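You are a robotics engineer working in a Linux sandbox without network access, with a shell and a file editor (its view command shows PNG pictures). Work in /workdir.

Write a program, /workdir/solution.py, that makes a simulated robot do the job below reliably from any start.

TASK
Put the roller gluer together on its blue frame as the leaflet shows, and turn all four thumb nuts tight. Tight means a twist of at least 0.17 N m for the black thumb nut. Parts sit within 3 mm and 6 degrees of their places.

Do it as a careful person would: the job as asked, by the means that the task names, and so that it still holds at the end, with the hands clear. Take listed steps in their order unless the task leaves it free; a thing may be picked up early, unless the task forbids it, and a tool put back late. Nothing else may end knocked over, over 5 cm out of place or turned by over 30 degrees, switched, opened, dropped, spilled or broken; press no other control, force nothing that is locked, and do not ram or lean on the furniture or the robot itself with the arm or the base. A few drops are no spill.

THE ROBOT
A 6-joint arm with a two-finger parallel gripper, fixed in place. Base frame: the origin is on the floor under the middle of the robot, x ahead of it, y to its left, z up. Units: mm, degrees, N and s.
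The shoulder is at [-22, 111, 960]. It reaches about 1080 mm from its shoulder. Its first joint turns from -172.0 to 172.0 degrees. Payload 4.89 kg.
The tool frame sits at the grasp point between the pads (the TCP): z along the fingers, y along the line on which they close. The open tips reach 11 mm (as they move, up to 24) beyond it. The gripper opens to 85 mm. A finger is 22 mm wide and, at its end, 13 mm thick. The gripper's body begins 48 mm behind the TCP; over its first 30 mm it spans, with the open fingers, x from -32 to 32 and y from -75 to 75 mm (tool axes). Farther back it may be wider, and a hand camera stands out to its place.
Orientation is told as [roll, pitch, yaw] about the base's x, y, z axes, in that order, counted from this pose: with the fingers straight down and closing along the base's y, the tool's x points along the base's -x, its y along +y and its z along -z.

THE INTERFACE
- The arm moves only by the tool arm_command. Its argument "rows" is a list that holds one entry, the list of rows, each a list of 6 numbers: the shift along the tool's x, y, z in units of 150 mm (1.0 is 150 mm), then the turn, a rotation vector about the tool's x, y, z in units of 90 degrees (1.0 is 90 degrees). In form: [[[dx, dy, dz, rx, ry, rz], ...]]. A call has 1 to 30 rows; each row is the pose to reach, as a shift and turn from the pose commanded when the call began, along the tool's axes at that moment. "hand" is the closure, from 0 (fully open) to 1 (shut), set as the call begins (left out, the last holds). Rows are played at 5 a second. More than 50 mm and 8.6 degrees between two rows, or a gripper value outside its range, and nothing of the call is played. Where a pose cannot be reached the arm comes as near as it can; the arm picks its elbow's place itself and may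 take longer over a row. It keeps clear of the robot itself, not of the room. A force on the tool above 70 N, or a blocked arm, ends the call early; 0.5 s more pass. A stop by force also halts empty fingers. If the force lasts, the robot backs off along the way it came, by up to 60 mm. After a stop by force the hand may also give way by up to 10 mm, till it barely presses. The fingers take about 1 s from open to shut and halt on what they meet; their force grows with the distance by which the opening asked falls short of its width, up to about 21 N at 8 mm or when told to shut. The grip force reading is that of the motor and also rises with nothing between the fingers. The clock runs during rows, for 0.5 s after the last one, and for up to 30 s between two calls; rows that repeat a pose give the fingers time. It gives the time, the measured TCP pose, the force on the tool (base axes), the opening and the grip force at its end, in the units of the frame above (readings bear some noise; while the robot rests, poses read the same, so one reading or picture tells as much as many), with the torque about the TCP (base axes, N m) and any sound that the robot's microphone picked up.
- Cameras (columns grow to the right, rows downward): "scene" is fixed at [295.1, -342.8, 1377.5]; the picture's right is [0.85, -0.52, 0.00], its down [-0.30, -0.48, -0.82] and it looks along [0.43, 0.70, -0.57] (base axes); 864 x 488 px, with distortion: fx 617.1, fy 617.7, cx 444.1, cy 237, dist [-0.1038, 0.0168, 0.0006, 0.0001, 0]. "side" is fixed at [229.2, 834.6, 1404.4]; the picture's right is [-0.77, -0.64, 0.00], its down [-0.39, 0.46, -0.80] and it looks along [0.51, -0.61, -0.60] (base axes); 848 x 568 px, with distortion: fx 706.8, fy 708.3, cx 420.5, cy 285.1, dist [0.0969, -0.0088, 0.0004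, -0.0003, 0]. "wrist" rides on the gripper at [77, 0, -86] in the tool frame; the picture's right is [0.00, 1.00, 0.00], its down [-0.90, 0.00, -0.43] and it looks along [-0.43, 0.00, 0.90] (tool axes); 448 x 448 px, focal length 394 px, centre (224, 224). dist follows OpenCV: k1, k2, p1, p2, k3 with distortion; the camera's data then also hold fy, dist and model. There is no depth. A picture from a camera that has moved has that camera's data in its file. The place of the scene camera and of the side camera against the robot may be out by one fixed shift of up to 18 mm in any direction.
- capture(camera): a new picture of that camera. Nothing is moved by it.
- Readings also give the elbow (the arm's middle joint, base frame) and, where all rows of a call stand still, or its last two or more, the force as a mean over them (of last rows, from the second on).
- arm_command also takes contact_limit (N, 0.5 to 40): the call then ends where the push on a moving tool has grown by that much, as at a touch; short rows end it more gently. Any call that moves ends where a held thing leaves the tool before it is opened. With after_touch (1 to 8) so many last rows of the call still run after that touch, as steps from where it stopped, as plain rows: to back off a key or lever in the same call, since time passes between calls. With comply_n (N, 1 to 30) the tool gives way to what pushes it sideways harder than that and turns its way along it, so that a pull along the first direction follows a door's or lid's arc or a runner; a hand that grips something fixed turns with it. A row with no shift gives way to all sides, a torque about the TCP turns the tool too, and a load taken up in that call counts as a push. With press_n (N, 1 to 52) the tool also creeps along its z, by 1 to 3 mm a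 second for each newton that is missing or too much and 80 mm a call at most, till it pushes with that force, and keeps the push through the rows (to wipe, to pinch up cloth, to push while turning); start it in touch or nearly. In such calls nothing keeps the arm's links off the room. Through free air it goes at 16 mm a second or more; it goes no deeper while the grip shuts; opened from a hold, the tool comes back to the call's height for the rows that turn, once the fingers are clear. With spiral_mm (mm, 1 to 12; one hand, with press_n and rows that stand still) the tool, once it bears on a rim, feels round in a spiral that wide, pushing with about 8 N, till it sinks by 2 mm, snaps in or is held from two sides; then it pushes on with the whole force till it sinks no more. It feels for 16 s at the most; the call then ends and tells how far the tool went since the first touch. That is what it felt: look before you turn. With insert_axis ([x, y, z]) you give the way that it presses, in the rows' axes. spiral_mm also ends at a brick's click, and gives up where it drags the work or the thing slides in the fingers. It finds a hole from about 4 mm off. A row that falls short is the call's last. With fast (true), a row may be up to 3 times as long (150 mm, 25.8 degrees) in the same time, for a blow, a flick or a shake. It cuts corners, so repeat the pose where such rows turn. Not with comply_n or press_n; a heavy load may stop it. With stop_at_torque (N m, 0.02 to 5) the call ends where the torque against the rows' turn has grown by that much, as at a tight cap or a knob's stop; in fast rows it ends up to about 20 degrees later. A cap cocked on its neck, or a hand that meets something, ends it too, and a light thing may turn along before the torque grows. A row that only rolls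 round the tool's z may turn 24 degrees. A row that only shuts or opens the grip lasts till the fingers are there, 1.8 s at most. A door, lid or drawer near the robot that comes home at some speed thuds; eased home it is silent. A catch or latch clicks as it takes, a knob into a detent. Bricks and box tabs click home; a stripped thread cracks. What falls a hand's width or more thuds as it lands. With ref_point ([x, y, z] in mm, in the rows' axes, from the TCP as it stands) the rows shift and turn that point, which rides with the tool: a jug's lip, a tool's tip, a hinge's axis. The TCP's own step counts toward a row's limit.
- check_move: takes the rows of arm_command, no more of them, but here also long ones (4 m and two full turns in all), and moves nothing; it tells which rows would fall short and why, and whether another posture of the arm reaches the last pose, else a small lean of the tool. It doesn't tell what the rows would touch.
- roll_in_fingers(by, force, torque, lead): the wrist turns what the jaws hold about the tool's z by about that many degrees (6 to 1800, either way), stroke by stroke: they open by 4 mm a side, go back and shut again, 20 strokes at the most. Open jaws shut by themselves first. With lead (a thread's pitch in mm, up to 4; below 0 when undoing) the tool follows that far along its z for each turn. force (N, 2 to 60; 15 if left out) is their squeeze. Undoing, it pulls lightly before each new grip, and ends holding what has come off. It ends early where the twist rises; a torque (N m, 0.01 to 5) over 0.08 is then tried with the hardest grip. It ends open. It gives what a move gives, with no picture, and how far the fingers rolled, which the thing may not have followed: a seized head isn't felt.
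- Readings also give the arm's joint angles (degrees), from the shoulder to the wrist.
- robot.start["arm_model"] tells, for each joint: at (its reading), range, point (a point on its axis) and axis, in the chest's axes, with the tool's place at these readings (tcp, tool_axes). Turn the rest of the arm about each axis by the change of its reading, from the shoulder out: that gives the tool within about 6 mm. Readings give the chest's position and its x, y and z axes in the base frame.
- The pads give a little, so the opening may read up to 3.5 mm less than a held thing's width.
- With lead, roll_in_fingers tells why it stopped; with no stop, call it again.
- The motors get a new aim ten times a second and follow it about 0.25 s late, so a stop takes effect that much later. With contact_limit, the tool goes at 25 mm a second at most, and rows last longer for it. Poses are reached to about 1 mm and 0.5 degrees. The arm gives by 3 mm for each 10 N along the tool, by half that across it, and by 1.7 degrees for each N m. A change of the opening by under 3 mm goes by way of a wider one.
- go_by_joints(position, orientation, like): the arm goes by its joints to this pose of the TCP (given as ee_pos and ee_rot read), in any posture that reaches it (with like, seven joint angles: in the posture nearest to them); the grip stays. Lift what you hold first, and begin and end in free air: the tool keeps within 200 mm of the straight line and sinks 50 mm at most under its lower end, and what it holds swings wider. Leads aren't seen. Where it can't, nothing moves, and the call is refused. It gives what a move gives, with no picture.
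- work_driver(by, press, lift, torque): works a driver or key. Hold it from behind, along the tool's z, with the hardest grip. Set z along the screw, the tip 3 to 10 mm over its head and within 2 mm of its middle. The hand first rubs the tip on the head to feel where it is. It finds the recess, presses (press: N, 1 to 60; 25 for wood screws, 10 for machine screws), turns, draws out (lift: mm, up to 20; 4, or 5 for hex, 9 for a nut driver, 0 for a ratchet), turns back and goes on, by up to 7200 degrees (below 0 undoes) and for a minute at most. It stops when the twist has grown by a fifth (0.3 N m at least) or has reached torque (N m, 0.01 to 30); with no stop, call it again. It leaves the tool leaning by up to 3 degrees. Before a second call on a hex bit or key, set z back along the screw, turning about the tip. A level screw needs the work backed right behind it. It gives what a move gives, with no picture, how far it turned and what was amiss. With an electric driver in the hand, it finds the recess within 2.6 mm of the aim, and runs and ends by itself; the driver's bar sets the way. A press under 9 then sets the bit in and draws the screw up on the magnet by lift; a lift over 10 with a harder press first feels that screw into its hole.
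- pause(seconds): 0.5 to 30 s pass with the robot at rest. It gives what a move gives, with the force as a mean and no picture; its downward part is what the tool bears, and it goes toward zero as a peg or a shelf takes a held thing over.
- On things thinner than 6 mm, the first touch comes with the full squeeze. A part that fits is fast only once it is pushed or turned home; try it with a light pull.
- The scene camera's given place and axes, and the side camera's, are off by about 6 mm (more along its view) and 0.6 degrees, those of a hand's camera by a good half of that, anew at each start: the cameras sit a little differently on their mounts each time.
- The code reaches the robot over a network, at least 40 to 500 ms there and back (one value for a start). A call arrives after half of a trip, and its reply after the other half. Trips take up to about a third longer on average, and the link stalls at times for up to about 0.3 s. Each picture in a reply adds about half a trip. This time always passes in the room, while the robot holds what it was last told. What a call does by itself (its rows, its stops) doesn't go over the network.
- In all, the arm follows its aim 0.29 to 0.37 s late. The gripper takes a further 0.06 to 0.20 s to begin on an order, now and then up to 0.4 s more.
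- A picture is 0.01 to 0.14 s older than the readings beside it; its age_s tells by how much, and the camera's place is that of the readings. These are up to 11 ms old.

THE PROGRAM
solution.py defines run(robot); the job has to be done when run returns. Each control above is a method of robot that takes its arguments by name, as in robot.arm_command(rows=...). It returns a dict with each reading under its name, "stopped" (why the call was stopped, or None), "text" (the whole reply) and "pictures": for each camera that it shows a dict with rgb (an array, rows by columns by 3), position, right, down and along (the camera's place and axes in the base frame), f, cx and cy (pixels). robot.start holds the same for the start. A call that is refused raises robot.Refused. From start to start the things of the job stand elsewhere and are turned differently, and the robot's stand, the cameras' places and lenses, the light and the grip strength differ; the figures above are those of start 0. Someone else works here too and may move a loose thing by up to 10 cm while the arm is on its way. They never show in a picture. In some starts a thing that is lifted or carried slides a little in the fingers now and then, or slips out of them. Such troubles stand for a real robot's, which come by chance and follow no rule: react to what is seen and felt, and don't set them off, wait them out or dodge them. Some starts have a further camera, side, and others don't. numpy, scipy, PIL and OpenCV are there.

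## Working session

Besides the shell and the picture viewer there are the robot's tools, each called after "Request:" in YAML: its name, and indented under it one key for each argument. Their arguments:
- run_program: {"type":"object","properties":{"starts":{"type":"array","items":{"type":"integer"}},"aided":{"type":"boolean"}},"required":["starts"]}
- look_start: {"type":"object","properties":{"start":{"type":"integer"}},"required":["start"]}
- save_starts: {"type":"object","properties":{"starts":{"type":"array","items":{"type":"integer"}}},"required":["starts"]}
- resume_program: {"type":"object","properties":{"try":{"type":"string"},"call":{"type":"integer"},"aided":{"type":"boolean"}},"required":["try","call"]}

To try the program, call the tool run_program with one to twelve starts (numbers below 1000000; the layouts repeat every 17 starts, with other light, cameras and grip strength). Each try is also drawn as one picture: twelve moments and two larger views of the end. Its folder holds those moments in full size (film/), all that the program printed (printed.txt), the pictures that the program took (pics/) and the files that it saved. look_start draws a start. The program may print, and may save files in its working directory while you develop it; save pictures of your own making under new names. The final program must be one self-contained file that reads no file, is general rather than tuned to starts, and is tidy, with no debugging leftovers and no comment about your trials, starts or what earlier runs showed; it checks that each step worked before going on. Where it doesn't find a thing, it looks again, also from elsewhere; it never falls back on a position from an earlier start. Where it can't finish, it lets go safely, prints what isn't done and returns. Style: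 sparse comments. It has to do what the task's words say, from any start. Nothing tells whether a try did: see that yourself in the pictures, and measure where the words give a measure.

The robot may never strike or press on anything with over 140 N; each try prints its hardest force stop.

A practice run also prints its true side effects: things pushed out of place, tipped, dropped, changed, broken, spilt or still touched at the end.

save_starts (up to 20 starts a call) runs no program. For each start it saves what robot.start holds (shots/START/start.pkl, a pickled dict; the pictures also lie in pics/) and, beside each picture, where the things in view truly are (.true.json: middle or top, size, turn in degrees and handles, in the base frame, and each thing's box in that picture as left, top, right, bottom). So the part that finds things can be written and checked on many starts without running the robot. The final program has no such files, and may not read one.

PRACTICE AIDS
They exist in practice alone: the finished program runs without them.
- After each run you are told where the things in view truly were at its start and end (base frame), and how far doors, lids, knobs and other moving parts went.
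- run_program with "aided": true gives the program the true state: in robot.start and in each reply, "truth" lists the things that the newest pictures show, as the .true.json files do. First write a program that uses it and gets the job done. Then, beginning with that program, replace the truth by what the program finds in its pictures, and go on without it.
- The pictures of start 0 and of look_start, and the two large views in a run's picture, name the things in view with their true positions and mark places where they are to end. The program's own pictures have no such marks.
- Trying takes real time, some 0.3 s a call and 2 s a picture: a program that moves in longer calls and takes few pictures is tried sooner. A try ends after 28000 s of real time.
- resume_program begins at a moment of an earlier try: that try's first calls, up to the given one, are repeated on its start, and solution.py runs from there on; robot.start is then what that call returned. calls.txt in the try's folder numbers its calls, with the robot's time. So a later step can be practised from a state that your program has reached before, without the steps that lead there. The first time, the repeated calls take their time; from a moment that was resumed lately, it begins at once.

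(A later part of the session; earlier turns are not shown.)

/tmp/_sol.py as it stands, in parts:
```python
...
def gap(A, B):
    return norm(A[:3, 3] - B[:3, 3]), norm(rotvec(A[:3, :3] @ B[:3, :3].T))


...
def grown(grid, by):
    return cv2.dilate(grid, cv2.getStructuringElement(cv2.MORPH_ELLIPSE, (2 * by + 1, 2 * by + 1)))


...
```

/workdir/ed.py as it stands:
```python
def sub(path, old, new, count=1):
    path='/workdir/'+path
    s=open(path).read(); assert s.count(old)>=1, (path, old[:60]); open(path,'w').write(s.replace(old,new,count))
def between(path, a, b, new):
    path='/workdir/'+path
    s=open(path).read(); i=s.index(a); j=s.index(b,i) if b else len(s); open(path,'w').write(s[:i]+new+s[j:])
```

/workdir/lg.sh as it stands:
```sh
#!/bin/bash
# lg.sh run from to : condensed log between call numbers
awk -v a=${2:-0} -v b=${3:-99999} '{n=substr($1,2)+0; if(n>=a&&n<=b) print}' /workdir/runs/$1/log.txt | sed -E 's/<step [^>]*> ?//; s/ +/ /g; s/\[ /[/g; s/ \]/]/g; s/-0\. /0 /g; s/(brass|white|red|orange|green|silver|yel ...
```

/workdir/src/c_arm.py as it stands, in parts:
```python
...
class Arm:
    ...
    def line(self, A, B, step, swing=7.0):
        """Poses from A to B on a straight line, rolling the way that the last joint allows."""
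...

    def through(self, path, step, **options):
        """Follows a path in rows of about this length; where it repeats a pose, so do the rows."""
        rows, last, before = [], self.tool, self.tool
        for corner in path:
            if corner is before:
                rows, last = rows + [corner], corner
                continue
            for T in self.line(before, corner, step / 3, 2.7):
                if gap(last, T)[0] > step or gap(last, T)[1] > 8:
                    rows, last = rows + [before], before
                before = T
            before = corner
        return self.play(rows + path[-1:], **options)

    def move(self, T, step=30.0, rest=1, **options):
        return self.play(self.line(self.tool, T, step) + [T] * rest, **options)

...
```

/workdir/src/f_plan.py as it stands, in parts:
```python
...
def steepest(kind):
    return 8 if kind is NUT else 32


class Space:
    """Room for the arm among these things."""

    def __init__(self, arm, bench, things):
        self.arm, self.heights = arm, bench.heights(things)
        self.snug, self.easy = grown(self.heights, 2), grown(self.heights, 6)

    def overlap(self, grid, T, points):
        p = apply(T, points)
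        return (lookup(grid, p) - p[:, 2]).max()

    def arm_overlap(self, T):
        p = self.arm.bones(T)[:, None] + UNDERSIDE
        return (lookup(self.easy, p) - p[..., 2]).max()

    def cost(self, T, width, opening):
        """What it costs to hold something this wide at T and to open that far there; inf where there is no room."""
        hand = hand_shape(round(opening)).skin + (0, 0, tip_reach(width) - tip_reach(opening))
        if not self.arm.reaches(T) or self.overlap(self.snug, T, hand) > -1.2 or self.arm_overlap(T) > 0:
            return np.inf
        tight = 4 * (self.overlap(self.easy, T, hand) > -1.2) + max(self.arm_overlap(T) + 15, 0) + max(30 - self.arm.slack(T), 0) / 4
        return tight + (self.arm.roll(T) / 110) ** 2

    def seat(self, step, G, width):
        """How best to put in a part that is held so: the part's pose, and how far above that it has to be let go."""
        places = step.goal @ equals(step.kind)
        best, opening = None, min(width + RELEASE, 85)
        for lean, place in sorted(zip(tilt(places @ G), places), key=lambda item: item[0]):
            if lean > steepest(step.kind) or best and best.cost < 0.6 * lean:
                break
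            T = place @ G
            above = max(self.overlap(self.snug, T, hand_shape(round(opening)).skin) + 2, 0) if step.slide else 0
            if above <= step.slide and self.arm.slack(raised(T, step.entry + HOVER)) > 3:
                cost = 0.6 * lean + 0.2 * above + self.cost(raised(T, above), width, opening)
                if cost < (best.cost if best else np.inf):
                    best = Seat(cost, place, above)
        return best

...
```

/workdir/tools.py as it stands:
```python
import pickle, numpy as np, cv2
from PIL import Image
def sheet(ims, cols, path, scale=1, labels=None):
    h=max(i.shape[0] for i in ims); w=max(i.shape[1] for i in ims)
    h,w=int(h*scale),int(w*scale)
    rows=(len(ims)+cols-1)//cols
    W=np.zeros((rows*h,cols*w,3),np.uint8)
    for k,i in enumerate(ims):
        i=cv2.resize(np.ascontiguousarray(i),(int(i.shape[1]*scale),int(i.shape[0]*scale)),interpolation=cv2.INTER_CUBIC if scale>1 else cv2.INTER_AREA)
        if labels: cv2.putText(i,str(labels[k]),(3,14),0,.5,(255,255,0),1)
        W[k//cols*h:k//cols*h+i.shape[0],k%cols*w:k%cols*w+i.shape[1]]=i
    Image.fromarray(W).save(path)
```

```bash
cd /workdir && ./lg.sh 019_start29 0 420 170 | head -230; sed -n 60,100p runs/019_start29/calls.txt | cut -c1-200
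```

```text
[21 99s] seek
[23 112s] view 11 [0 -40 40] missing ['lower bearing']
[23 113s] follow [11] lower bearing True (0.29 0.96 0.91 sh1.0) (0.29 0.96 0.91 sh1.0) d [0.09 -0.17 0.] [0. 0 0.6]
[23 114s] found False <lower bearing [-54.8 55.7 10.5]> up[0 0 1.]
[23 114s] survey 20 missing [] mount [74.85 -0.07 -89.2] origin [775. 355.26 740.28]
[23 144s] take <glue pan [-224.4 178.4 12.]> <plan c93 w70/83 G[-31. 0. 19.] t35> .
[25 156s] follow [12] glue pan True (0.79 0.80 0.94 sh1.0) d [-0.19 -0.17 0.] [0. 0. 0.]
[26 159s] play True to [-215.8 148.81 31.44] err [1.56 2.72 11.3] 1.10 f [-0.2 0.2 -0.7]
[28 163s] = take False
[28 163s] seek
[31 168s] view 13 [-225. 178. 0.] missing []
[31 168s] follow [13] glue pan True (0.14 0.22 0.65 sh1.0) (0.77 0.74 0.74 sh1.0) d [19.04 20.01 -0.] [0 0 4.5]
[31 178s] take <glue pan [-205.6 198.2 12.]> <plan c95 w70/83 G[-31. 0. 19.] t35> .
[33 185s] follow [14] glue pan True (0.85 0.76 0.65 sh1.0) d [-0.29 0.67 0.] [0. 0 -0.3]
[35 193s] follow [15] glue pan True (0.79 0.75 0.65 sh1.0) d [0.23 -0.01 0.] [0. 0 -0.1]
[36 196s] play True to [-194.29 169.12 33.07] err [0.43 0.8 7.66] 0.41 f [-0.5 0. -0.2]
[38 200s] = take False
[38 200s] seek
[41 205s] view 16 [-206. 199. 0.] missing []
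[41 205s] follow [16] glue pan False (-0.01 0.05 0.82 sh1.0) (0.00 0.00 0.99 sh1.0) d [0. 0. 0.] [0. 0. 0.]
[41 205s] lose <glue pan [-205.6 198.9 12.]>
[41 206s] found False <glue pan [-209.4 127.1 12.]> up[0 0 1.]
[41 213s] take <glue pan [-209.4 127.1 12.]> <plan c57 w70/83 G[-12. 0. 20.] t30> .
[43 218s] follow [17] glue pan True (0.82 0.76 0.70 sh1.0) d [-0.31 -0.41 -0.] [0. 0. -0.]
[44 220s] play True to [-205.7 115.64 32.33] err [-1.88 0.74 -0.65] 0.34 f [-0.3 0.2 -0.1]
[45 223s] lay_down
[48 249s] play False to [186.21 -123.05 24.07] err [-0.63 -0.74 7.2] 0.28 f [-0.2 -0.4 1.7]
[49 252s] set_aside <glue roller [69. 68.1 23.9]>
[49 253s] take <glue roller [69. 68.1 23.9]> <plan c11 w17/30 G[0. 0. 37.] t0>
[52 257s] follow [18] glue roller True (0.70 0.94 0.87 sh1.0) d [-0.24 -0.11 0.15] [0. -0.3 -0.1]
[53 260s] play True to [67.39 67.94 60.85] err [-1.13 -0.76 1.52] 0.17 f [0.1 -0.5 -0.1]
[54 261s] lay_down
[57 275s] play False to [-268.6 -95.77 53.47] err [-0.47 0.11 8.11] 0.18 f [-0.3 -0.5 -2.8]
[58 278s] take <glue pan [187.3 -112.7 12.]> <plan c8 w70/83 G[-8. 0. 17.] t0> .
[61 283s] follow [19] glue pan True (0.93 0.74 0.88 sh1.0) d [0.02 -0.67 0.] [0 0. 0.]
[62 286s] play True to [185.95 -121.25 29.08] err [-0.97 1.03 0.7] 0.18 f [0.2 0.2 0.2]
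[66 295s] held 20 True (0.80 0.82 0.96 sh0.7) (0.80 0.82 0.96 sh0.7) (0.80 0.82 0.96 sh0.7) d [-0.14 0.03 0.] [0. 0 -0.] w 70.1 frame [-0.47 -0.33 -0.06] 398 596
[69 300s] held 21 True (0.72 0.78 0.95 sh0.8) (0.74 0.59 0.92 sh0.8) (0.73 0.73 0.92 sh0.8) (0.70 0.80 0.97 sh0.8) d [0.01 0.17 0.] [0. 0 -0.] w 70.1 frame [-0.63 -0.1 -0
[69 300s] lower . 0
[70 303s] play False to [6.63 0.09 38.58] err [0.28 0.2 8.82] 0.31 f [-0.3 -0.2 -0.1]
[71 307s] arm_command {'press_n': 5, 'spiral_mm': 2.5, 'insert_axis': [-0.007205438609150348, 0.0012777685687663314, 0.9999732241224931]} ->  the tool went since the firs
[72 309s] play False to [8.5 -0.81 38.58] err [0. 0. 3.92] 0.00 f [0.5 0.5 0.9]
[72 309s] at [1.83 -0.8 1.44] shift [-0.56 -0.07 -0.]
[76 314s] follow [22] glue pan True (0.80 0.79 0.99 sh1.0) d [0.54 0.01 0.76] [3. -2.1 -0.9]
[76 314s] ACCEPT 1 glue pan [0.28 0. -0.09]
[76 321s] take <lower bearing [-99.4 -80.7 10.5]> <plan c9 w19/32 G[0. 0. 24.] t0> .
[79 328s] follow [23] lower bearing True (0.45 0.93 0.61 sh1.0) (0.45 0.93 0.61 sh1.0) d [-0.42 0.03 0.] [0. 0 -0.3]
[80 330s] play True to [-99.81 -80.71 34.46] err [1.98 1.63 -2.59] 0.15 f [0.4 -0.4 0.2]
[82 333s] !! insert Upset 
[82 333s] recover
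[83 334s] lose <lower bearing [-98. -79.3 84.5]>
[84 335s] arm_command {} -> hardest press of base, trunk or arm so far: 38 N | stopped in row 1: the held thing left the tool; the commanded pose is now the measuone
[84 335s] play False to [-96.61 -79.77 131.06] err [0 -0.1 -25.1] 0.00 f [-0.6 -0.3 0.1]
[84 335s] seek
[87 339s] view 24 [-98. -79. 0.] missing ['lower bearing']
[87 341s] found False <lower bearing [-85.9 -86.2 10.5]> up[0. 0 1.]
[87 347s] take <lower bearing [-85.9 -86.2 10.5]> <plan c19 w19/32 G[0. -22. 24.] t0> .
[89 355s] follow [25] lower bearing True (0.63 0.98 0.75 sh1.0) d [-0.11 0.32 0.] [0 0 0.1]
[91 369s] follow [26] lower bearing True (0.67 0.92 0.46 sh1.0) d [0.01 0.14 0.] [0 0. -0.1]
[92 372s] play True to [-107.4 -74.65 33.88] err [0.95 -0.32 0.1] 0.18 f [-0.9 0.5 -0.8]
[96 383s] held 27 True (0.61 0.82 0.92 sh1.0) (0.60 0.50 0.99 sh1.0) (0.60 0.82 0.91 sh1.0) (0.62 0.79 0.96 sh1.0) d [0.02 0.18 0.] [0 0. 0.] w 19.1 frame [-0.1 -0.06 -0.
[99 388s] held 28 True (0.61 0.80 0.75 sh1.0) (0.60 0.65 0.89 sh1.0) (0.61 0.79 0.76 sh1.0) (0.63 0.78 0.82 sh1.0) d [0 -0.01 -0.] [0 0 0.] w 19.1 frame [-0.2 -0.2 -0.01]
[99 388s] lower . 1.2519258144110381
[100 395s] play True to [-51.88 23.03 59.44] err [-0.83 -0.06 1.89] 0.19 f [4.6 0.4 -1.2]
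[100 395s] at [-0.75 -0.07 3.15] shift [-0.16 -0.18 -0.]
[104 400s] follow [29] lower bearing True (0.44 0.96 0.99 sh0.9) (0.38 0.58 0.99 sh0.9) d [-0.74 0.41 -0.99] [0.5 -0.2 0.]
[104 400s] ACCEPT 2 lower bearing [-0.74 0.33 0.02]
[104 404s] take <lower bearing [-54.8 55.7 10.5]> <plan c31 w19/26 G[0. -17. 31.] t15> .
[106 409s] follow [30] lower bearing True (0.66 0.93 0.66 sh1.0) d [-0.32 0.25 0.] [0. 0 -0.3]
[109 417s] follow [31] lower bearing True (0.68 0.88 0.68 sh1.0) d [0.09 0.04 -0.] [0 0. 0.5]
[110 421s] play True to [-33.15 57.62 38.27] err [-0.31 -0.33 0.07] 0.34 f [-0.6 0.8 0.6]
[114 432s] held 32 True (0.71 0.94 0.83 sh1.0) (0.71 0.91 0.83 sh1.0) (0.73 0.89 0.91 sh1.0) d [0.06 -0.03 -0.02] [0 0. 0.] w 19.1 frame [-0.18 -0.23 -0.] 406 497
[114 432s] lower . 0
[115 435s] play False to [51.7 -21.85 59.54] err [-0.41 -0.3 81.67] 0.42 f [-0.1 -1.2 -1.1]
[116 449s] arm_command {'press_n': 5, 'spiral_mm': 2.5, 'insert_axis': [0.2667720596309699, -0.0015344347012650264, 0.9637584312006808]} ->  hardest press of base, trunk 
[117 452s] play False to [51.01 -21.89 59.54] err [0.26 -0.06 2.27] 0.20 f [0.3 -0.1 1.2]
[117 452s] at [-0.36 0.14 -0.04] shift [-0.19 -0.23 0.]
[121 457s] follow [33] lower bearing True (0.48 0.87 0.97 sh0.3) (0.50 0.96 0.96 sh0.3) d [-0.86 1.06 -1.07] [-2.6 0.6 -0.7]
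[121 457s] ACCEPT 3 lower bearing [-0.88 0.16 0.11]
[121 459s] take <glue roller [-268.5 -95.8 23.9]> <plan c4 w48/61 G[0. 0. 13.] t0> .
[124 464s] follow [34] glue roller True (0.81 0.96 0.97 sh1.0) d [0.8 0.72 -0.69] [-1.5 0.9 -0.]
[125 465s] play True to [-267.5 -94.76 36.63] err [0.61 1.39 -0.63] 0.37 f [-0.2 0.3 0.4]
[129 475s] held 35 True (0.78 0.89 0.99 sh0.8) (0.74 0.89 0.99 sh0.8) (0.73 0.85 0.99 sh0.8) d [-0.68 0.15 0.] [0 0 -0.] w 47.2 frame [0. -0.02 -0.] 452 692
[129 475s] lower . 0
[130 479s] play True to [1. -0.18 55.46] err [-0.03 0.53 1.46] 0.15 f [1.5 0.1 1.7]
[130 479s] at [-0.06 0.54 -1.04] shift [0.02 0. -0.]
[134 484s] follow [36] glue roller True (0.55 0.92 0.99 sh1.0) (0.64 0.92 0.98 sh0.9) d [-1.39 0.16 -0.69] [0. 0 0.]
[134 484s] ACCEPT 4 glue roller [-1.42 0.16 -0.63]
[134 492s] take <middle bearing [-138.5 -0.6 20.5]> <plan c5 w19/32 G[0. 0. 34.] t0> .
[136 498s] follow [37] middle bearing True (0.56 0.98 0.92 sh1.0) d [-0.45 0.13 -0.] [0. 0. -0.1]
[137 500s] play True to [-138.99 -0.44 54.46] err [-1.25 1.13 -2.02] 0.17 f [-0.2 -0.3 0.8]
[141 511s] held 38 False (0.29 0.86 0.98 sh1.0) (0.27 0.49 0.99 sh1.0) d [0. 0. 0.] [0. 0. 0.] w 19.0 frame [-0.17 -0.22 -0.01] 416 557
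[144 518s] held 39 False (0.25 0.83 0.98 sh1.0) (0.25 0.45 0.96 sh1.0) d [0. 0. 0.] [0. 0. 0.] w 19.0 frame [-0.18 -0.07 -0.02] 402 551
[147 524s] held 40 False (0.29 0.88 0.97 sh1.0) (0.25 0.47 0.98 sh1.0) d [0. 0. 0.] [0. 0. 0.] w 19.0 frame [0.03 -0.27 -0.01] 429 559
[150 530s] held 41 False (0.26 0.81 0.95 sh1.0) (0.22 0.61 0.98 sh1.0) d [0. 0. 0.] [0. 0. 0.] w 19.0 frame [-0.16 -0.06 -0.02] 403 552
[153 535s] held 42 False (0.31 0.85 0.99 sh1.0) (0.32 0.85 0.99 sh1.0) d [0. 0. 0.] [0. 0. 0.] w 19.0 frame [0.07 -0.21 0.01] 420 550
[156 541s] held 43 False (0.29 0.83 0.98 sh1.0) (0.23 0.56 0.98 sh1.0) d [0. 0. 0.] [0. 0. 0.] w 19.0 frame [-0.22 -0.61 -0.01] 397 532
[159 547s] held 44 False (0.31 0.85 0.98 sh1.0) (0.22 0.62 0.99 sh1.0) d [0. 0. 0.] [0. 0. 0.] w 19.0 frame [0. -0.23 0.] 398 547
[162 554s] held 45 False (0.25 0.87 0.98 sh1.0) (0.28 0.46 0.93 sh1.0) d [0. 0. 0.] [0. 0. 0.] w 19.0 frame [0.09 -0.3 -0.01] 410 549
[162 554s] lay_down
[165 570s] play False to [-75.86 -100.19 44.53] err [-0.29 1.86 7.88] 0.33 f [-0.6 -0.2 0.1]
[166 580s] take <middle bearing [-76.3 -98.3 20.5]> <plan c0 w19/32 G[0. 0. 34.] t0> .
[169 586s] follow [46] middle bearing True (0.37 1.00 0.95 sh1.0) (0.36 0.71 0.83 sh1.0) d [-0.11 -0.46 0.] [0 0 0.1]
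[170 589s] play True to [-76.45 -98.72 54.46] err [-1.11 -0.81 -0.55] 0.42 f [-0.2 -0.3 -1.]
[174 598s] held 47 False (0.23 0.86 0.99 sh1.0) (0.31 0.87 0.99 sh1.0) d [0. 0. 0.] [0. 0. 0.] w 19.1 frame [-0.19 -0.18 -0.01] 407 550
[177 604s] held 48 False (0.32 0.88 0.99 sh1.0) (0.19 0.55 0.99 sh1.0) d [0. 0. 0.] [0. 0. 0.] w 19.1 frame [0.03 -0.22 0.01] 394 565
[180 611s] held 49 False (0.25 0.87 0.99 sh1.0) (0.33 0.87 0.96 sh1.0) d [0. 0. 0.] [0. 0. 0.] w 19.1 frame [0.02 -0.13 0.01] 434 552
[183 617s] held 50 False (0.26 0.85 0.98 sh1.0) (0.18 0.57 0.97 sh1.0) d [0. 0. 0.] [0. 0. 0.] w 19.1 frame [-0.17 -0.14 0.01] 417 564
[186 623s] held 51 False (0.31 0.87 0.98 sh1.0) (0.32 0.86 0.98 sh1.0) d [0. 0. 0.] [0. 0. 0.] w 19.1 frame [-0.05 -0.36 0.] 410 551
[189 629s] held 52 False (0.34 0.87 0.97 sh1.0) (0.33 0.87 0.97 sh1.0) d [0. 0. 0.] [0. 0. 0.] w 19.1 frame [-0.05 -0.06 0.] 418 545
[192 636s] held 53 True (0.32 0.88 0.98 sh1.0) (0.32 0.88 0.98 sh1.0) (0.25 0.86 0.99 sh1.0) (0.30 0.83 0.98 sh1.0) d [-0.01 0.11 0.] [0 0 0.] w 19.1 frame [-0.04 0.01 -0
[192 636s] lower . 0
[193 642s] play False to [-51.71 -0.39 96.5] err [0.47 -0.92 17.89] 0.53 f [-1.3 1.9 1.]
[194 676s] arm_command {'press_n': 5, 'spiral_mm': 2.5, 'insert_axis': [0.011744144706290802, -0.010251453995572134, 0.999878483994977]} ->  the tool went since the first
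[195 678s] play False to [-52.46 -0.39 96.5] err [0. 0.1 6.6] 0.17 f [1.9 -1.4 2.8]
[195 678s] = lower False
[195 678s] at [-0.18 -0.1 4.1] shift [-0.03 0.01 -0.]
[198 684s] held 54 False (0.33 0.87 0.98 sh1.0) (0.34 0.87 0.98 sh1.0) d [0. 0. 0.] [0. 0. 0.] w 19.1 frame [-0.06 -0.06 -0.] 411 549
[198 684s] lay_down
[201 697s] play False to [-75.57 -100.26 46.] err [1.21 -0.67 8.1] 0.35 f [0.8 -0.3 0.1]
[202 705s] take <middle bearing [-74.7 -100.5 20.5]> <plan c0 w19/32 G[0. 0. 34.] t0> .
[205 710s] follow [55] middle bearing True (0.43 0.99 0.90 sh1.0) (0.43 0.99 0.90 sh1.0) d [-0.07 0.22 0.] [0 0 -0.]
[206 713s] play True to [-74.79 -100.29 54.46] err [-0.67 0.17 -1.25] 0.30 f [-0.5 -1.2 0.2]
[210 725s] held 56 False (0.32 0.85 0.98 sh1.0) (0.29 0.69 0.99 sh1.0) d [0. 0. 0.] [0. 0. 0.] w 19.0 frame [-0.05 0.04 0.01] 387 549
[213 732s] held 57 False (0.32 0.86 0.99 sh1.0) (0.34 0.86 0.98 sh1.0) d [0. 0. 0.] [0. 0. 0.] w 19.0 frame [-0.09 -0.3 0.] 411 552
[216 738s] held 58 False (0.31 0.86 0.97 sh1.0) (0.31 0.84 0.97 sh1.0) d [0. 0. 0.] [0. 0. 0.] w 19.0 frame [-0.08 -0.13 -0.01] 426 552
[219 744s] held 59 False (0.32 0.87 0.99 sh1.0) (0.31 0.86 0.99 sh1.0) d [0. 0. 0.] [0. 0. 0.] w 19.0 frame [-0.03 0.21 0.01] 426 553
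[222 750s] held 60 False (0.27 0.85 0.98 sh1.0) (0.27 0.80 0.98 sh1.0) d [0. 0. 0.] [0. 0. 0.] w 19.0 frame [-0.18 -0.31 -0.] 421 544
[225 756s] held 61 False (0.30 0.87 0.98 sh1.0) (0.24 0.57 0.99 sh1.0) d [0. 0. 0.] [0. 0. 0.] w 19.0 frame [0.01 -0.3 0.01] 411 558
[228 763s] held 62 False (0.31 0.86 0.99 sh1.0) (0.31 0.86 0.99 sh1.0) d [0. 0. 0.] [0. 0. 0.] w 19.0 frame [-0.08 -0.26 0.] 421 557
[231 771s] held 63 False (0.29 0.86 0.99 sh1.0) (0.28 0.85 0.99 sh1.0) d [0. 0. 0.] [0. 0. 0.] w 19.0 frame [-0.05 0.03 -0.01] 369 529
[231 771s] lay_down
[234 787s] play False to [-76.09 -99.65 45.1] err [1.53 0.02 7.9] 0.07 f [0.6 -0.7 -0.1]
[235 795s] take <middle bearing [-74.5 -100. 20.5]> <plan c0 w19/32 G[0. 0. 34.] t0> .
[238 802s] follow [64] middle bearing True (0.39 1.00 0.89 sh1.0) (0.39 0.32 0.70 sh1.0) d [0.04 0.03 0.] [0. 0. -0.1]
[239 804s] play True to [-74.43 -99.94 54.46] err [1.07 0.11 0.14] 0.19 f [0.6 0.3 -0.8]
[243 815s] held 65 True (0.21 0.90 0.99 sh1.0) (0.27 0.90 0.99 sh1.0) (0.16 0.88 0.99 sh1.0) (0.23 0.86 0.95 sh1.0) d [0.15 0.06 0.] [0. 0 -0.] w 19.0 frame [-0.22 -0.14 
[243 815s] lower . 0
[244 817s] play False to [-52.06 -0.23 97.2] err [-0.22 -0.04 61.89] 0.36 f [1.7 0.3 -0.]
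[245 825s] arm_command {'press_n': 5, 'spiral_mm': 2.5, 'insert_axis': [0.0030257444788848484, -0.005009527303248771, 0.9999828746066334]} ->  the tool went since the fir
[246 827s] play False to [-52.27 -0.7 97.2] err [0. 0. 6.89] 0.10 f [0.4 0 1.1]
[246 827s] = lower False
[246 827s] at [-0.28 -0.48 4.39] shift [-0.21 -0.11 -0.]
[249 833s] held 66 True (0.26 0.89 0.99 sh1.0) (0.28 0.89 0.99 sh1.0) (0.19 0.85 0.99 sh1.0) (0.24 0.80 0.96 sh1.0) d [0.02 -0.03 -0.] [0. 0 -0.] w 19.0 frame [0.05 -0.28
[249 833s] lower . 0
[250 839s] play False to [-51.82 -0.36 97.2] err [-0.85 -0.84 6.89] 0.22 f [1.6 0.6 0.8]
[251 847s] arm_command {'press_n': 5, 'spiral_mm': 2.5, 'insert_axis': [-0.0004543327117482335, -0.003255253073004287, 0.9999945984400203]} ->  the tool went since the fi
[252 849s] play False to [-52.67 -0.2 97.2] err [0. 0. 6.79] 0.00 f [0 0.7 -0.2]
[252 849s] = lower False
[252 849s] at [-0.68 -0.09 4.29] shift [0.06 -0.25 0.]
[255 855s] held 67 False (0.25 0.85 0.91 sh1.0) (0.29 0.86 0.91 sh1.0) d [0. 0. 0.] [0. 0. 0.] w 19.0 frame [-0.28 -0.19 -0.01] 406 548
[258 861s] held 68 True (0.27 0.90 0.98 sh1.0) (0.32 0.90 0.99 sh1.0) (0.20 0.88 0.98 sh1.0) (0.23 0.87 0.98 sh1.0) d [0. 0.08 -0.] [0. 0 -0.] w 19.0 frame [0.03 -0.09 0.
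[258 861s] lower . 0
[259 866s] play False to [-51.77 -0.19 97.2] err [0.31 -0.01 6.89] 0.28 f [0.8 -0.8 2.]
[260 877s] arm_command {'press_n': 5, 'spiral_mm': 2.5, 'insert_axis': [-0.005692921030433169, -0.005002761731664396, 0.9999712811002108]} ->  the tool went since the fir
[261 879s] play False to [-52.27 -0.3 97.2] err [-0.1 0. 6.79] 0.00 f [-0.2 0.5 1.]
[261 879s] = lower False
[261 879s] at [-0.25 -0.3 4.29] shift [0.03 -0.09 0.]
[264 887s] held 69 False (0.23 0.87 0.97 sh1.0) (0.27 0.88 0.95 sh1.0) d [0. 0. 0.] [0. 0. 0.] w 19.0 frame [0.04 -0.35 0.] 432 554
[264 887s] lay_down
[267 900s] play False to [-75.78 -100.03 46.7] err [0.32 -0.61 8.] 0.37 f [-0.4 -0.4 0.3]
[268 908s] take <middle bearing [-75.6 -100.6 20.5]> <plan c0 w19/32 G[0. 0. 34.] t0> .
[271 915s] follow [70] middle bearing True (0.21 0.99 0.98 sh1.0) (0.34 0.37 0.70 sh1.0) d [0.19 0.49 0.] [0. 0. 0.6]
[272 918s] play True to [-75.38 -100.07 54.46] err [1.42 -1.76 -0.26] 0.22 f [0.1 -0.2 0.6]
[276 926s] held 71 False (0.22 0.80 0.97 sh1.0) (0.31 0.79 0.99 sh1.0) d [0. 0. 0.] [0. 0. 0.] w 18.9 frame [-0.06 -0.2 0.] 421 562
[279 931s] held 72 False (0.25 0.80 0.99 sh1.0) (0.24 0.60 0.97 sh1.0) d [0. 0. 0.] [0. 0. 0.] w 18.9 frame [-0.13 -0.14 -0.01] 403 557
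[282 936s] held 73 False (0.23 0.81 0.99 sh1.0) (0.30 0.87 0.98 sh1.0) d [0. 0. 0.] [0. 0. 0.] w 18.9 frame [0.1 -0.29 0.] 427 560
[285 942s] held 74 False (0.24 0.81 0.99 sh1.0) (0.34 0.87 0.99 sh1.0) d [0. 0. 0.] [0. 0. 0.] w 18.9 frame [-0.18 -0.45 -0.02] 409 554
[288 948s] held 75 False (0.23 0.82 0.99 sh1.0) (0.22 0.56 0.99 sh1.0) d [0. 0. 0.] [0. 0. 0.] w 18.9 frame [0.17 -0.36 -0.01] 424 557
[291 954s] held 76 False (0.26 0.80 0.97 sh1.0) (0.29 0.81 0.99 sh1.0) d [0. 0. 0.] [0. 0. 0.] w 18.9 frame [-0.01 -0.14 0.] 412 555
[294 959s] held 77 False (0.22 0.83 0.99 sh1.0) (0.32 0.86 0.96 sh1.0) d [0. 0. 0.] [0. 0. 0.] w 18.9 frame [0.16 -0.2 0.] 416 561
[297 964s] held 78 False (0.27 0.82 0.98 sh1.0) (0.25 0.82 0.98 sh1.0) d [0. 0. 0.] [0. 0. 0.] w 18.9 frame [-0.07 -0.26 0.] 426 559
[297 964s] lay_down
[300 981s] play False to [-75.27 -102.06 46.4] err [-0.28 -0.37 8.1] 0.32 f [-0.1 0.3 -0.6]
[301 990s] take <middle bearing [-76.1 -100.3 20.5]> <plan c0 w19/32 G[0. 0. 34.] t0> .
[304 997s] follow [79] middle bearing True (0.36 0.99 0.94 sh1.0) (0.39 0.50 0.79 sh1.0) d [0.15 0.05 0.] [0 0 0.4]
[305 999s] play True to [-75.97 -100.26 54.46] err [0.94 -0.47 1.75] 0.14 f [-0.6 0.8 -0.8]
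[309 1008s] held 80 False (0.26 0.84 0.99 sh1.0) (0.23 0.61 0.96 sh1.0) d [0. 0. 0.] [0. 0. 0.] w 19.1 frame [0.1 -0.13 -0.01] 398 560
[312 1014s] held 81 True (0.29 0.88 0.99 sh1.0) (0.29 0.87 0.99 sh1.0) (0.28 0.87 0.98 sh1.0) (0.30 0.84 0.95 sh1.0) d [0.09 0.23 -0.] [0 0 -0.] w 19.1 frame [0.02 -0.2 0
[312 1014s] lower . 0
[313 1020s] play False to [-51.78 -0.88 98.8] err [0.17 0.25 26.09] 0.26 f [0.1 -1. -1.2]
[314 1039s] arm_command {'press_n': 5, 'spiral_mm': 2.5, 'insert_axis': [-0.005711491033764745, 0.0002174931001200238, 0.9999836656500556]} ->  the tool went since the fi
[315 1041s] play False to [-52.84 -0.6 98.8] err [0. 0. 6.9] 0.10 f [-0.5 0.3 0.6]
[315 1041s] = lower False
[315 1041s] at [-0.64 0.01 4.39] shift [0.02 -0.2 0.]
[318 1046s] held 82 False (0.24 0.68 0.98 sh1.0) (0.17 0.84 0.94 sh1.0) d [0. 0. 0.] [0. 0. 0.] w 19.1 frame [-0.22 -0.13 -0.01] 404 553
[321 1052s] held 83 False (0.23 0.73 0.99 sh1.0) (0.28 0.51 0.96 sh1.0) d [0. 0. 0.] [0. 0. 0.] w 19.1 frame [-0.19 -0.21 0.01] 434 565
[324 1057s] held 84 False (0.25 0.69 0.97 sh1.0) (0.26 0.77 0.99 sh1.0) d [0. 0. 0.] [0. 0. 0.] w 19.1 frame [-0.18 -0.28 0.02] 439 561
[327 1063s] held 85 False (0.22 0.70 0.97 sh1.0) (0.21 0.52 0.99 sh1.0) d [0. 0. 0.] [0. 0. 0.] w 19.1 frame [0. -0.26 0.] 404 562
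[330 1069s] held 86 False (0.22 0.73 0.98 sh1.0) (0.22 0.51 0.99 sh1.0) d [0. 0. 0.] [0. 0. 0.] w 19.1 frame [-0.27 -0.13 0.] 433 563
[333 1074s] held 87 False (0.24 0.65 0.99 sh1.0) (0.20 0.50 0.99 sh1.0) d [0. 0. 0.] [0. 0. 0.] w 19.1 frame [-0.14 -0.13 0.02] 428 556
[333 1074s] lay_down
[336 1087s] play False to [-75.58 -100.56 48.3] err [0.16 0.42 15.] 0.22 f [-0.4 -0.2 0.6]
[337 1094s] take <middle bearing [-75.8 -99.4 27.5]> <plan c0 w19/32 G[0. 0. 34.] t0> .
[340 1099s] follow [88] middle bearing True (0.39 0.58 0.95 sh1.0) (0.46 0.99 0.98 sh1.0) d [0.87 -2.25 -1.62] [1.2 0.5 0.2]
[342 1103s] follow [89] middle bearing True (0.25 1.00 0.92 sh1.0) (0.27 0.92 0.92 sh1.0) d [-0.53 1.11 -5.38] [-1.4 -0.5 -0.1]
[344 1105s] follow [90] middle bearing True (0.27 0.99 0.95 sh1.0) (0.32 0.30 0.71 sh1.0) d [-0.09 0.43 0.] [0. 0. -0.]
[345 1107s] play True to [-75.56 -100.14 54.46] err [-0.07 1.71 -1.55] 0.15 f [-0.4 -0.9 0.6]
[347 1110s] !! insert Upset 
[347 1110s] recover
[348 1111s] lose <middle bearing [-74.5 -100.2 73.6]>
[349 1111s] arm_command {} -> hardest press of base, trunk or arm so far: 38 N | stopped in row 1: the held thing left the tool; the commanded pose is now the measuone
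[349 1111s] play False to [-75.06 -98.7 131.01] err [0. 0. -25.] 0.00 f [-0.6 0.2 0.]
[349 1111s] seek
[352 1115s] view 91 [-74. -100. 0.] missing ['middle bearing']
[355 1147s] view 92 [0 -40 40] missing ['middle bearing']
[355 1152s] found False <middle bearing [-78.6 -102.2 20.5]> up[0 0. 1.]
[355 1158s] take <middle bearing [-78.6 -102.2 20.5]> <plan c2 w19/32 G[0. -4. 34.] t0> .
[357 1165s] follow [93] middle bearing True (0.38 1.00 0.98 sh1.0) (0.33 0.45 0.71 sh1.0) d [-0.33 0.05 -0.] [0 0 0.8]
[358 1168s] play True to [-76.99 -105.63 54.46] err [-2.24 0.89 -2.45] 0.37 f [0.2 0. -0.7]
[362 1179s] held 94 False (0.30 0.87 0.92 sh1.0) (0.31 0.86 0.92 sh1.0) d [0. 0. 0.] [0. 0. 0.] w 19.3 frame [-0.05 -0.02 0.] 419 554
[365 1184s] held 95 False (0.27 0.87 0.99 sh1.0) (0.27 0.87 0.98 sh1.0) d [0. 0. 0.] [0. 0. 0.] w 19.3 frame [0.05 -0.21 -0.02] 404 551
[368 1191s] held 96 True (0.29 0.89 0.99 sh1.0) (0.29 0.90 0.99 sh1.0) (0.29 0.87 0.99 sh1.0) (0.26 0.84 0.99 sh1.0) d [0.1 0.07 0.] [0 0 -0.] w 19.3 frame [-0.04 -0.31 -
[368 1191s] lower . 0
[369 1198s] play False to [-51.75 -2.29 94.5] err [-0.29 -0.62 7.] 0.14 f [-0.7 0.9 0.2]
[370 1215s] arm_command {'press_n': 5, 'spiral_mm': 2.5, 'insert_axis': [-0.00047021512595556906, -0.00501400309669098, 0.9999873192549399]} ->  the tool went since the f
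[371 1219s] play False to [-52.75 -2.21 94.5] err [0. 0 2.7] 0.00 f [0.6 -0.1 1.4]
[371 1219s] at [-0.85 -0.1 0.19] shift [-0.02 -0.26 -0.]
[375 1225s] follow [97] middle bearing True (0.59 0.95 0.98 sh0.8) d [-1.23 -0.08 -0.07] [0.3 1.2 0.1]
[375 1225s] ACCEPT 5 middle bearing [-1.23 -0.09 -0.02]
[375 1231s] take <middle bearing [-273.1 8.7 20.5]> <plan c54 w34/47 G[-9. 0. 33.] t15> .
[377 1238s] follow [98] middle bearing True (0.41 0.92 0.98 sh1.0) (0.41 0.92 0.98 sh1.0) d [-0.16 -0.36 0.] [0. 0. 0.2]
[378 1241s] play True to [-268.25 0.93 53.96] err [0.43 1.65 -0.03] 0.04 f [0 0. -0.9]
[379 1243s] lay_down
[382 1260s] play False to [-144.62 -38.66 46.03] err [-1.7 -2.98 7.66] 0.12 f [1.4 -0.3 0.4]
[383 1263s] take <middle bearing [-153.7 -39. 20.5]> <plan c0 w19/32 G[0. 0. 34.] t0> .
[386 1269s] follow [99] middle bearing True (0.70 0.98 0.98 sh1.0) d [-0.26 -0.07 0.] [0. 0 0.1]
[387 1271s] play True to [-153.99 -39.11 54.46] err [0.07 0.78 -1.55] 0.41 f [0.6 -0.1 0.1]
[391 1284s] held 100 True (0.56 0.87 0.94 sh1.0) (0.62 0.50 0.75 sh1.0) (0.52 0.83 0.95 sh1.0) (0.54 0.83 0.94 sh1.0) d [-0.17 0.13 -0.] [0. 0 -0.] w 19.4 frame [-0.13 -0
[391 1284s] lower . 0
60 197.8 s arm_command
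61 198.0 s capture
62 202.2 s arm_command
63 203.8 s arm_command
64 205.2 s arm_command
65 210.0 s arm_command
66 210.2 s capture
67 211.9 s arm_command
68 213.5 s arm_command
69 213.6 s capture
70 216.1 s arm_command
71 220.6 s arm_command
72 222.1 s arm_command
73 223.4 s arm_command
74 224.9 s arm_command
75 226.0 s arm_command
76 226.2 s capture
77 234.5 s arm_command
78 236.4 s arm_command
79 236.6 s capture
80 240.9 s arm_command
81 242.4 s arm_command
82 244.1 s arm_command
83 245.7 s pause
84 246.6 s arm_command
85 247.6 s arm_command
86 250.2 s arm_command
87 250.3 s capture
88 262.6 s arm_command
89 262.7 s capture
90 274.7 s arm_command
91 274.8 s capture
92 279.0 s arm_command
93 280.6 s arm_command
94 282.3 s arm_command
95 285.4 s arm_command
96 285.6 s capture
97 287.5 s arm_command
98 288.8 s arm_command
99 289.0 s capture
100 294.2 s arm_command
```

```bash
cd /workdir && cat ed.py t11.py; ./lg.sh 019_start19 70 110 200 | head -30; sed -n 76,84p runs/019_start19/calls.txt; ls runs/019_start19 | head -30 | tr '\n' ' '
```

```text
def sub(path, old, new, count=1):
    path='/workdir/'+path
    s=open(path).read(); assert s.count(old)>=1, (path, old[:60]); open(path,'w').write(s.replace(old,new,count))
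def between(path, a, b, new):
    path='/workdir/'+path
    s=open(path).read(); i=s.index(a); j=s.index(b,i) if b else len(s); open(path,'w').write(s[:i]+new+s[j:])
from dev import *
import sys
for f in sorted(sum((glob.glob(f'runs/{a}/v*_held.pkl') for a in sys.argv[1:]),[])):
    v,th,d=load_view(f); h=th[d['held']]; k=h.kind; others=[t for t in th if t is not h]; T=v.tool@d['hold']; ax=v.tool[:3,:3]
    a=Sighting(k,T,[v],leeway((2,.3,2),(.3,2,.3),ax),others); b=Sighting(k,T,[v],leeway((1,1,0),0),others)
    print(f[5:19],k.name[:14].ljust(14),'free',(a.T-T)[:3,3]@ax,(rotvec(a.T[:3,:3]@T[:3,:3].T)@ax).round(1),f'{a.edges:.2f} {a.colour:.2f}','| still',(b.T-T)[:3,3]@ax,f'{b.edges:.2f} {b.colour:.2f}')
[71 621s] follow [27] glue pan True (0.92 0.78 0.88 sh1.0) d [0.21 -0.7 0.] [0. 0 -0.1]
[72 624s] play True to [-399.72 29.32 29.08] err [-0.05 -0.02 -0.07] 0.40 f [0.3 -0.7 1.3]
[76 636s] held 28 True (0.71 0.72 0.88 sh0.8) (0.87 0.49 0.93 sh0.8) (0.73 0.69 0.88 sh0.8) (0.85 0.66 0.96 sh0.8) d [-0.5 0.69 -0.] [0 0 0.] w 69.9 frame [-0.47 -0.03 0.04] 370 570
[76 636s] lay_down
[78 663s] arm_command {} -> stopped in row 20: the held thing left the tool; the commanded pose is now the measuone
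[78 663s] play False to [-420.83 31.48 44.21] err [-0.62 1.8 -0.87] 0.12 f [0.9 0.3 -0.2]
[78 663s] !! lay_down Upset 
[78 663s] !! insert Upset 
[78 663s] recover
[79 666s] lose <glue pan [-420.6 41.8 26.1]>
[80 668s] seek
[83 673s] view 29 [-421. 42. 0.] missing ['glue pan']
[85 687s] view 30 [0 -40 40] missing ['glue pan']
[85 687s] follow [30] feed plate False (0.15 0.59 0.33 sh1.0) (0.36 0.18 0.49 sh0.8) d [0. 0. 0.] [0. 0. 0.]
[85 687s] lose <feed plate [156.6 -25.3 5.]>
[87 717s] view 31 [200 -30 0] missing ['glue pan', 'feed plate']
[87 717s] follow [31] thumb nut False (-0.00 0.11 0.00 sh1.0) (-0.00 0.01 0.00 sh1.0) d [0. 0. 0.] [0. 0. 0.]
[87 717s] lose <thumb nut [257.1 -23. 8.]>
[89 793s] view 32 [200 170 0] missing ['glue pan', 'feed plate', 'thumb nut']
[91 875s] view 33 [0 190 0] missing ['glue pan', 'feed plate', 'thumb nut']
[93 987s] view 34 [-210 190 0] missing ['glue pan', 'feed plate', 'thumb nut']
[93 987s] follow [34] middle bearing False (-0.00 0.00 0.00 sh1.0) (0.00 0.03 0.00 sh1.0) d [0. 0. 0.] [0. 0. 0.]
[93 987s] lose <middle bearing [-138.2 249.5 20.5]>
[93 1088s] found True <middle bearing [-430.7 294.4 16.6]> up[-0.95 0.3 -0.05]
[95 1109s] view 35 [-210 -30 0] missing ['glue pan', 'feed plate', 'thumb nut']
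[97 1214s] view 36 [-421. 42. 0.] missing ['glue pan', 'feed plate', 'thumb nut']
[97 1214s] follow [36] top bearing False (0.01 0.29 0.12 sh1.0) (0.01 0.34 0.24 sh1.0) d [0. 0. 0.] [0. 0. 0.]
[97 1214s] lose <top bearing [-271.4 -22.1 10.5]>
[99 1307s] view 37 [0 -40 40] missing ['glue pan', 'top bearing', 'feed plate', 'thumb nut']
[99 1307s] follow [37] middle bearing False (0.00 0.18 0.00 sh1.0) (0.00 0.17 0.00 sh1.0) d [0. 0. 0.] [0. 0. 0.]
76 437.1 s capture
77 450.9 s arm_command
78 456.3 s arm_command
79 458.1 s pause
80 460.0 s arm_command
81 461.3 s arm_command
82 463.9 s arm_command
83 464.1 s capture
84 473.9 s arm_command
calls.txt film film.png log.txt o019.jpg o020.jpg o024.jpg o025.jpg o026.jpg o027.jpg o028.jpg o030.jpg o031.jpg o034.jpg o036.jpg o037.jpg o038.jpg o039.jpg o041.jpg o042.jpg o045.jpg o047.jpg o048.jpg pics printed.txt solution.py state0047.pkl state0056.pkl state0061.pkl state0068.pkl 
```

```bash
cd /workdir && cat t6.py t10.py dev.py vw.py
```

```text
from t4 import *
import os
class Fake:
    def __init__(s,st): s.start=st
def world(s):
    f=f'/tmp/world{s}.pkl'
    if not os.path.exists(f):
        B,V,F,q=setup(s); B.stock(V)
        for v in V: B.chart(v)
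        pickle.dump((F,[(t.kind and t.kind.name,t.T) for t in B.things],B.bare,B.covered),open(f,'wb'))
    F,th,bare,cov=pickle.load(open(f,'rb')); B=Bench(); K={k.name:k for k in KINDS}; B.bare,B.covered=bare,cov
    B.things+=[Thing(K[n].shape if n else CRADLE,T,K.get(n)) for n,T in th[1:]]
    arm=Arm(Fake(ld.start(s))); arm.rebase(flat(0,0,-BENCH)@F); return arm,B
if __name__=='__main__':
  for s in eval(sys.argv[1]):
    arm,B=world(s); t=time.time(); msg=[]
    for st in STEPS:
        sp=Space(arm,B,B.things); site=Space(arm,B,B.others(*B.loose()))
        res=[(p.cost if p else 999,p,th) for th in B.loose(st.kind) for p in [sp.pick(th,st,site)]]
        c,p,th=min(res,key=lambda r:r[0]); nm=st.kind.name.split()[-2][:3]+st.kind.name.split()[-1][0]
        if not p: msg.append(f'{nm}:NONE')
        else:
            se=site.seat(st,p.G,p.width); T=th.T@p.G
            if not se or c>19 or s==0: msg.append(f'{nm}:c{c:.0f} w{p.width:.0f} t{tilt(T):.0f}'+(f' up{se.above:.0f} G{p.G[:3,3].round(0)}' if se else ' REGRASP'))
        th.T,th.fitted=st.goal,True
    print(s,round(time.time()-t),' | '.join(msg),flush=True)
from t6 import *
for s in eval(sys.argv[1]):
    st=ld.start(s); j=Job(Fake(st)); out=[]
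    F=pickle.load(open(f'/tmp/world{s%17}.pkl','rb'))[0]; F=flat(0,0,-BENCH)@F; t=time.time()
    for c in ('scene','side'):
        if c in st['pictures']: out.append((c,[(round(float(sc),2),round(gap(T,F)[0]),round(gap(T,F)[1])) for sc,T in j.frame_guesses(View(st['pictures'][c],j.arm.origin))]))
    print(s,out,round(time.time()-t,1))
# dev helpers: `from dev import *` gives the whole program plus drawing tools
import build, ld, pickle, time, json, glob
from tools import sheet
open('/tmp/_sol.py','w').write(build.source())
exec(compile(build.source(),'/tmp/_sol.py','exec'))
np.set_printoptions(suppress=True,precision=2,linewidth=200)
def draw(view,things,K=2,col=(255,0,255),im=None,crop=None):
    if im is None: im=cv2.resize(np.clip(view.rgb,0,255).astype('u1'),None,fx=K,fy=K,interpolation=cv2.INTER_CUBIC)
    for th in things:
        p=apply(th.T,th.shape.seen_edges(apply(inv(th.T),view.eye))[0])
        p=p[apply(inv(view.T),p)[:,2]>5]
        for u in (view.project(p)+.5)*K-.5:
            if abs(u).max()<5000: cv2.circle(im,(int(round(u[0])),int(round(u[1]))),1 if K>2 else 0,col,-1)
    if crop is not None:
        c=((view.project(crop[0])+.5)*K).astype(int); h=int(crop[1]*K); im=np.pad(im,((h,h),(h,h),(0,0))); c=np.clip(c,0,im.shape[0]-2*h); im=im[c[1]:c[1]+2*h,c[0]:c[0]+2*h]
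    return im
KN={k.name:k for k in KINDS}
def load_view(path):
    d=pickle.load(open(path,'rb')); v=View.__new__(View)
    v.rgb=balanced(d['rgb'].astype('f4')); v.f=np.array([394.2,394.2]); v.centre=np.array([223.5,223.5]); v.size=np.array([448,448])
    v.tool,v.mount,v.fingers=d['tool'],d['mount'],hand_shape(round(d['width']),False)
    th=[Thing(FRAME if i==0 else KN[n].shape if n else CRADLE,T,KN.get(n)) for i,(n,T,f) in enumerate(d['things'])]
    for t,(n,T,f) in zip(th,d['things']): t.fitted=f
    return v,th,d
# vw.py run n n n ... : sheet of saved views (overlay if there is one)
import sys,glob,pickle,numpy as np,cv2
from PIL import Image
from tools import sheet
run=sys.argv[1]; ims=[]; ns=[int(a) for a in sys.argv[2:]]
for n in ns:
    o=glob.glob(f'runs/{run}/o{n:03d}.jpg'); v=glob.glob(f'runs/{run}/v{n:03d}_*.pkl')
    if o and not any('seek' in f for f in v): im=cv2.resize(np.array(Image.open(o[0])),(448,448),interpolation=cv2.INTER_AREA)
    elif v: im=np.clip(pickle.load(open(v[0],'rb'))['rgb'].astype('f4'),0,255).astype('u1')
    else: im=np.array(Image.open(sorted(glob.glob(f'runs/{run}/pics/*wrist.png'))[n]).convert('RGB'))
    ims.append(im)
sheet(ims,min(3,len(ims)),'/tmp/a.png',labels=ns)
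```

```bash
cd /workdir && python - <<'E'
from ed import *
# arm: rows for a path, slow tail
between('src/c_arm.py','    def through(self','    def move(self','''    def rows(self, path, step):
        """Poses about this far apart along a path."""
        rows, last, before = [], self.tool, self.tool
        for corner in path:
            for T in self.line(before, corner, step / 3, 2.7):
                if gap(last, T)[0] > step or gap(last, T)[1] > 8:
                    rows, last = rows + [before], before
                before = T
            before = corner
        return rows + path[-1:]

''')
# planning with hysteresis
sub('src/f_plan.py','''    """Room for the arm among these things."""

    def __init__(self, arm, bench, things):
        self.arm, self.heights = arm, bench.heights(things)
        self.snug, self.easy = grown(self.heights, 2), grown(self.heights, 6)
''','''    """Room for the arm among these things. Plans keep a margin that a hold, once taken, may use up."""

    def __init__(self, arm, bench, things, lenient=False):
        heights = bench.heights(things)
        self.arm, self.headroom = arm, -1 if lenient else 1.2
        self.snug, self.easy = grown(heights, 1 if lenient else 2), grown(heights, 6)
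''')
sub('src/f_plan.py','self.overlap(self.snug, T, hand) > -1.2 or self.arm_overlap(T) > 0:','self.overlap(self.snug, T, hand) > -self.headroom or self.arm_overlap(T) > 3 - 3 * self.headroom:')
sub('src/f_plan.py','''            if lean > steepest(step.kind) or best''','''            if lean > steepest(step.kind) + 2.4 - 2 * self.headroom or best''')
sub('src/f_plan.py','if above <= step.slide and self','if above <= step.slide + 1.2 - self.headroom and self')
E
grep -n "heights" src/f_plan.py src/g_job.py; grep -n "through(" src/*.py
```

```text
src/f_plan.py:79:        heights = bench.heights(things)
src/f_plan.py:81:        self.snug, self.easy = grown(heights, 1 if lenient else 2), grown(heights, 6)
src/g_job.py:251:                if (lookup(grown(self.bench.heights([other], False), 4), points) - points[:, 2]).max() > -3:
src/g_job.py:46:            self.check(arm.through(up, 20))
src/g_job.py:49:        self.check(arm.through(across + down + [T, T], 30 if self.held else 42, **hand))
src/g_job.py:171:        arrived = arm.through([arm.within_reach(raised(T, height)) for height in (55, 30)] + [T, T], 8, contact_limit=6)
```

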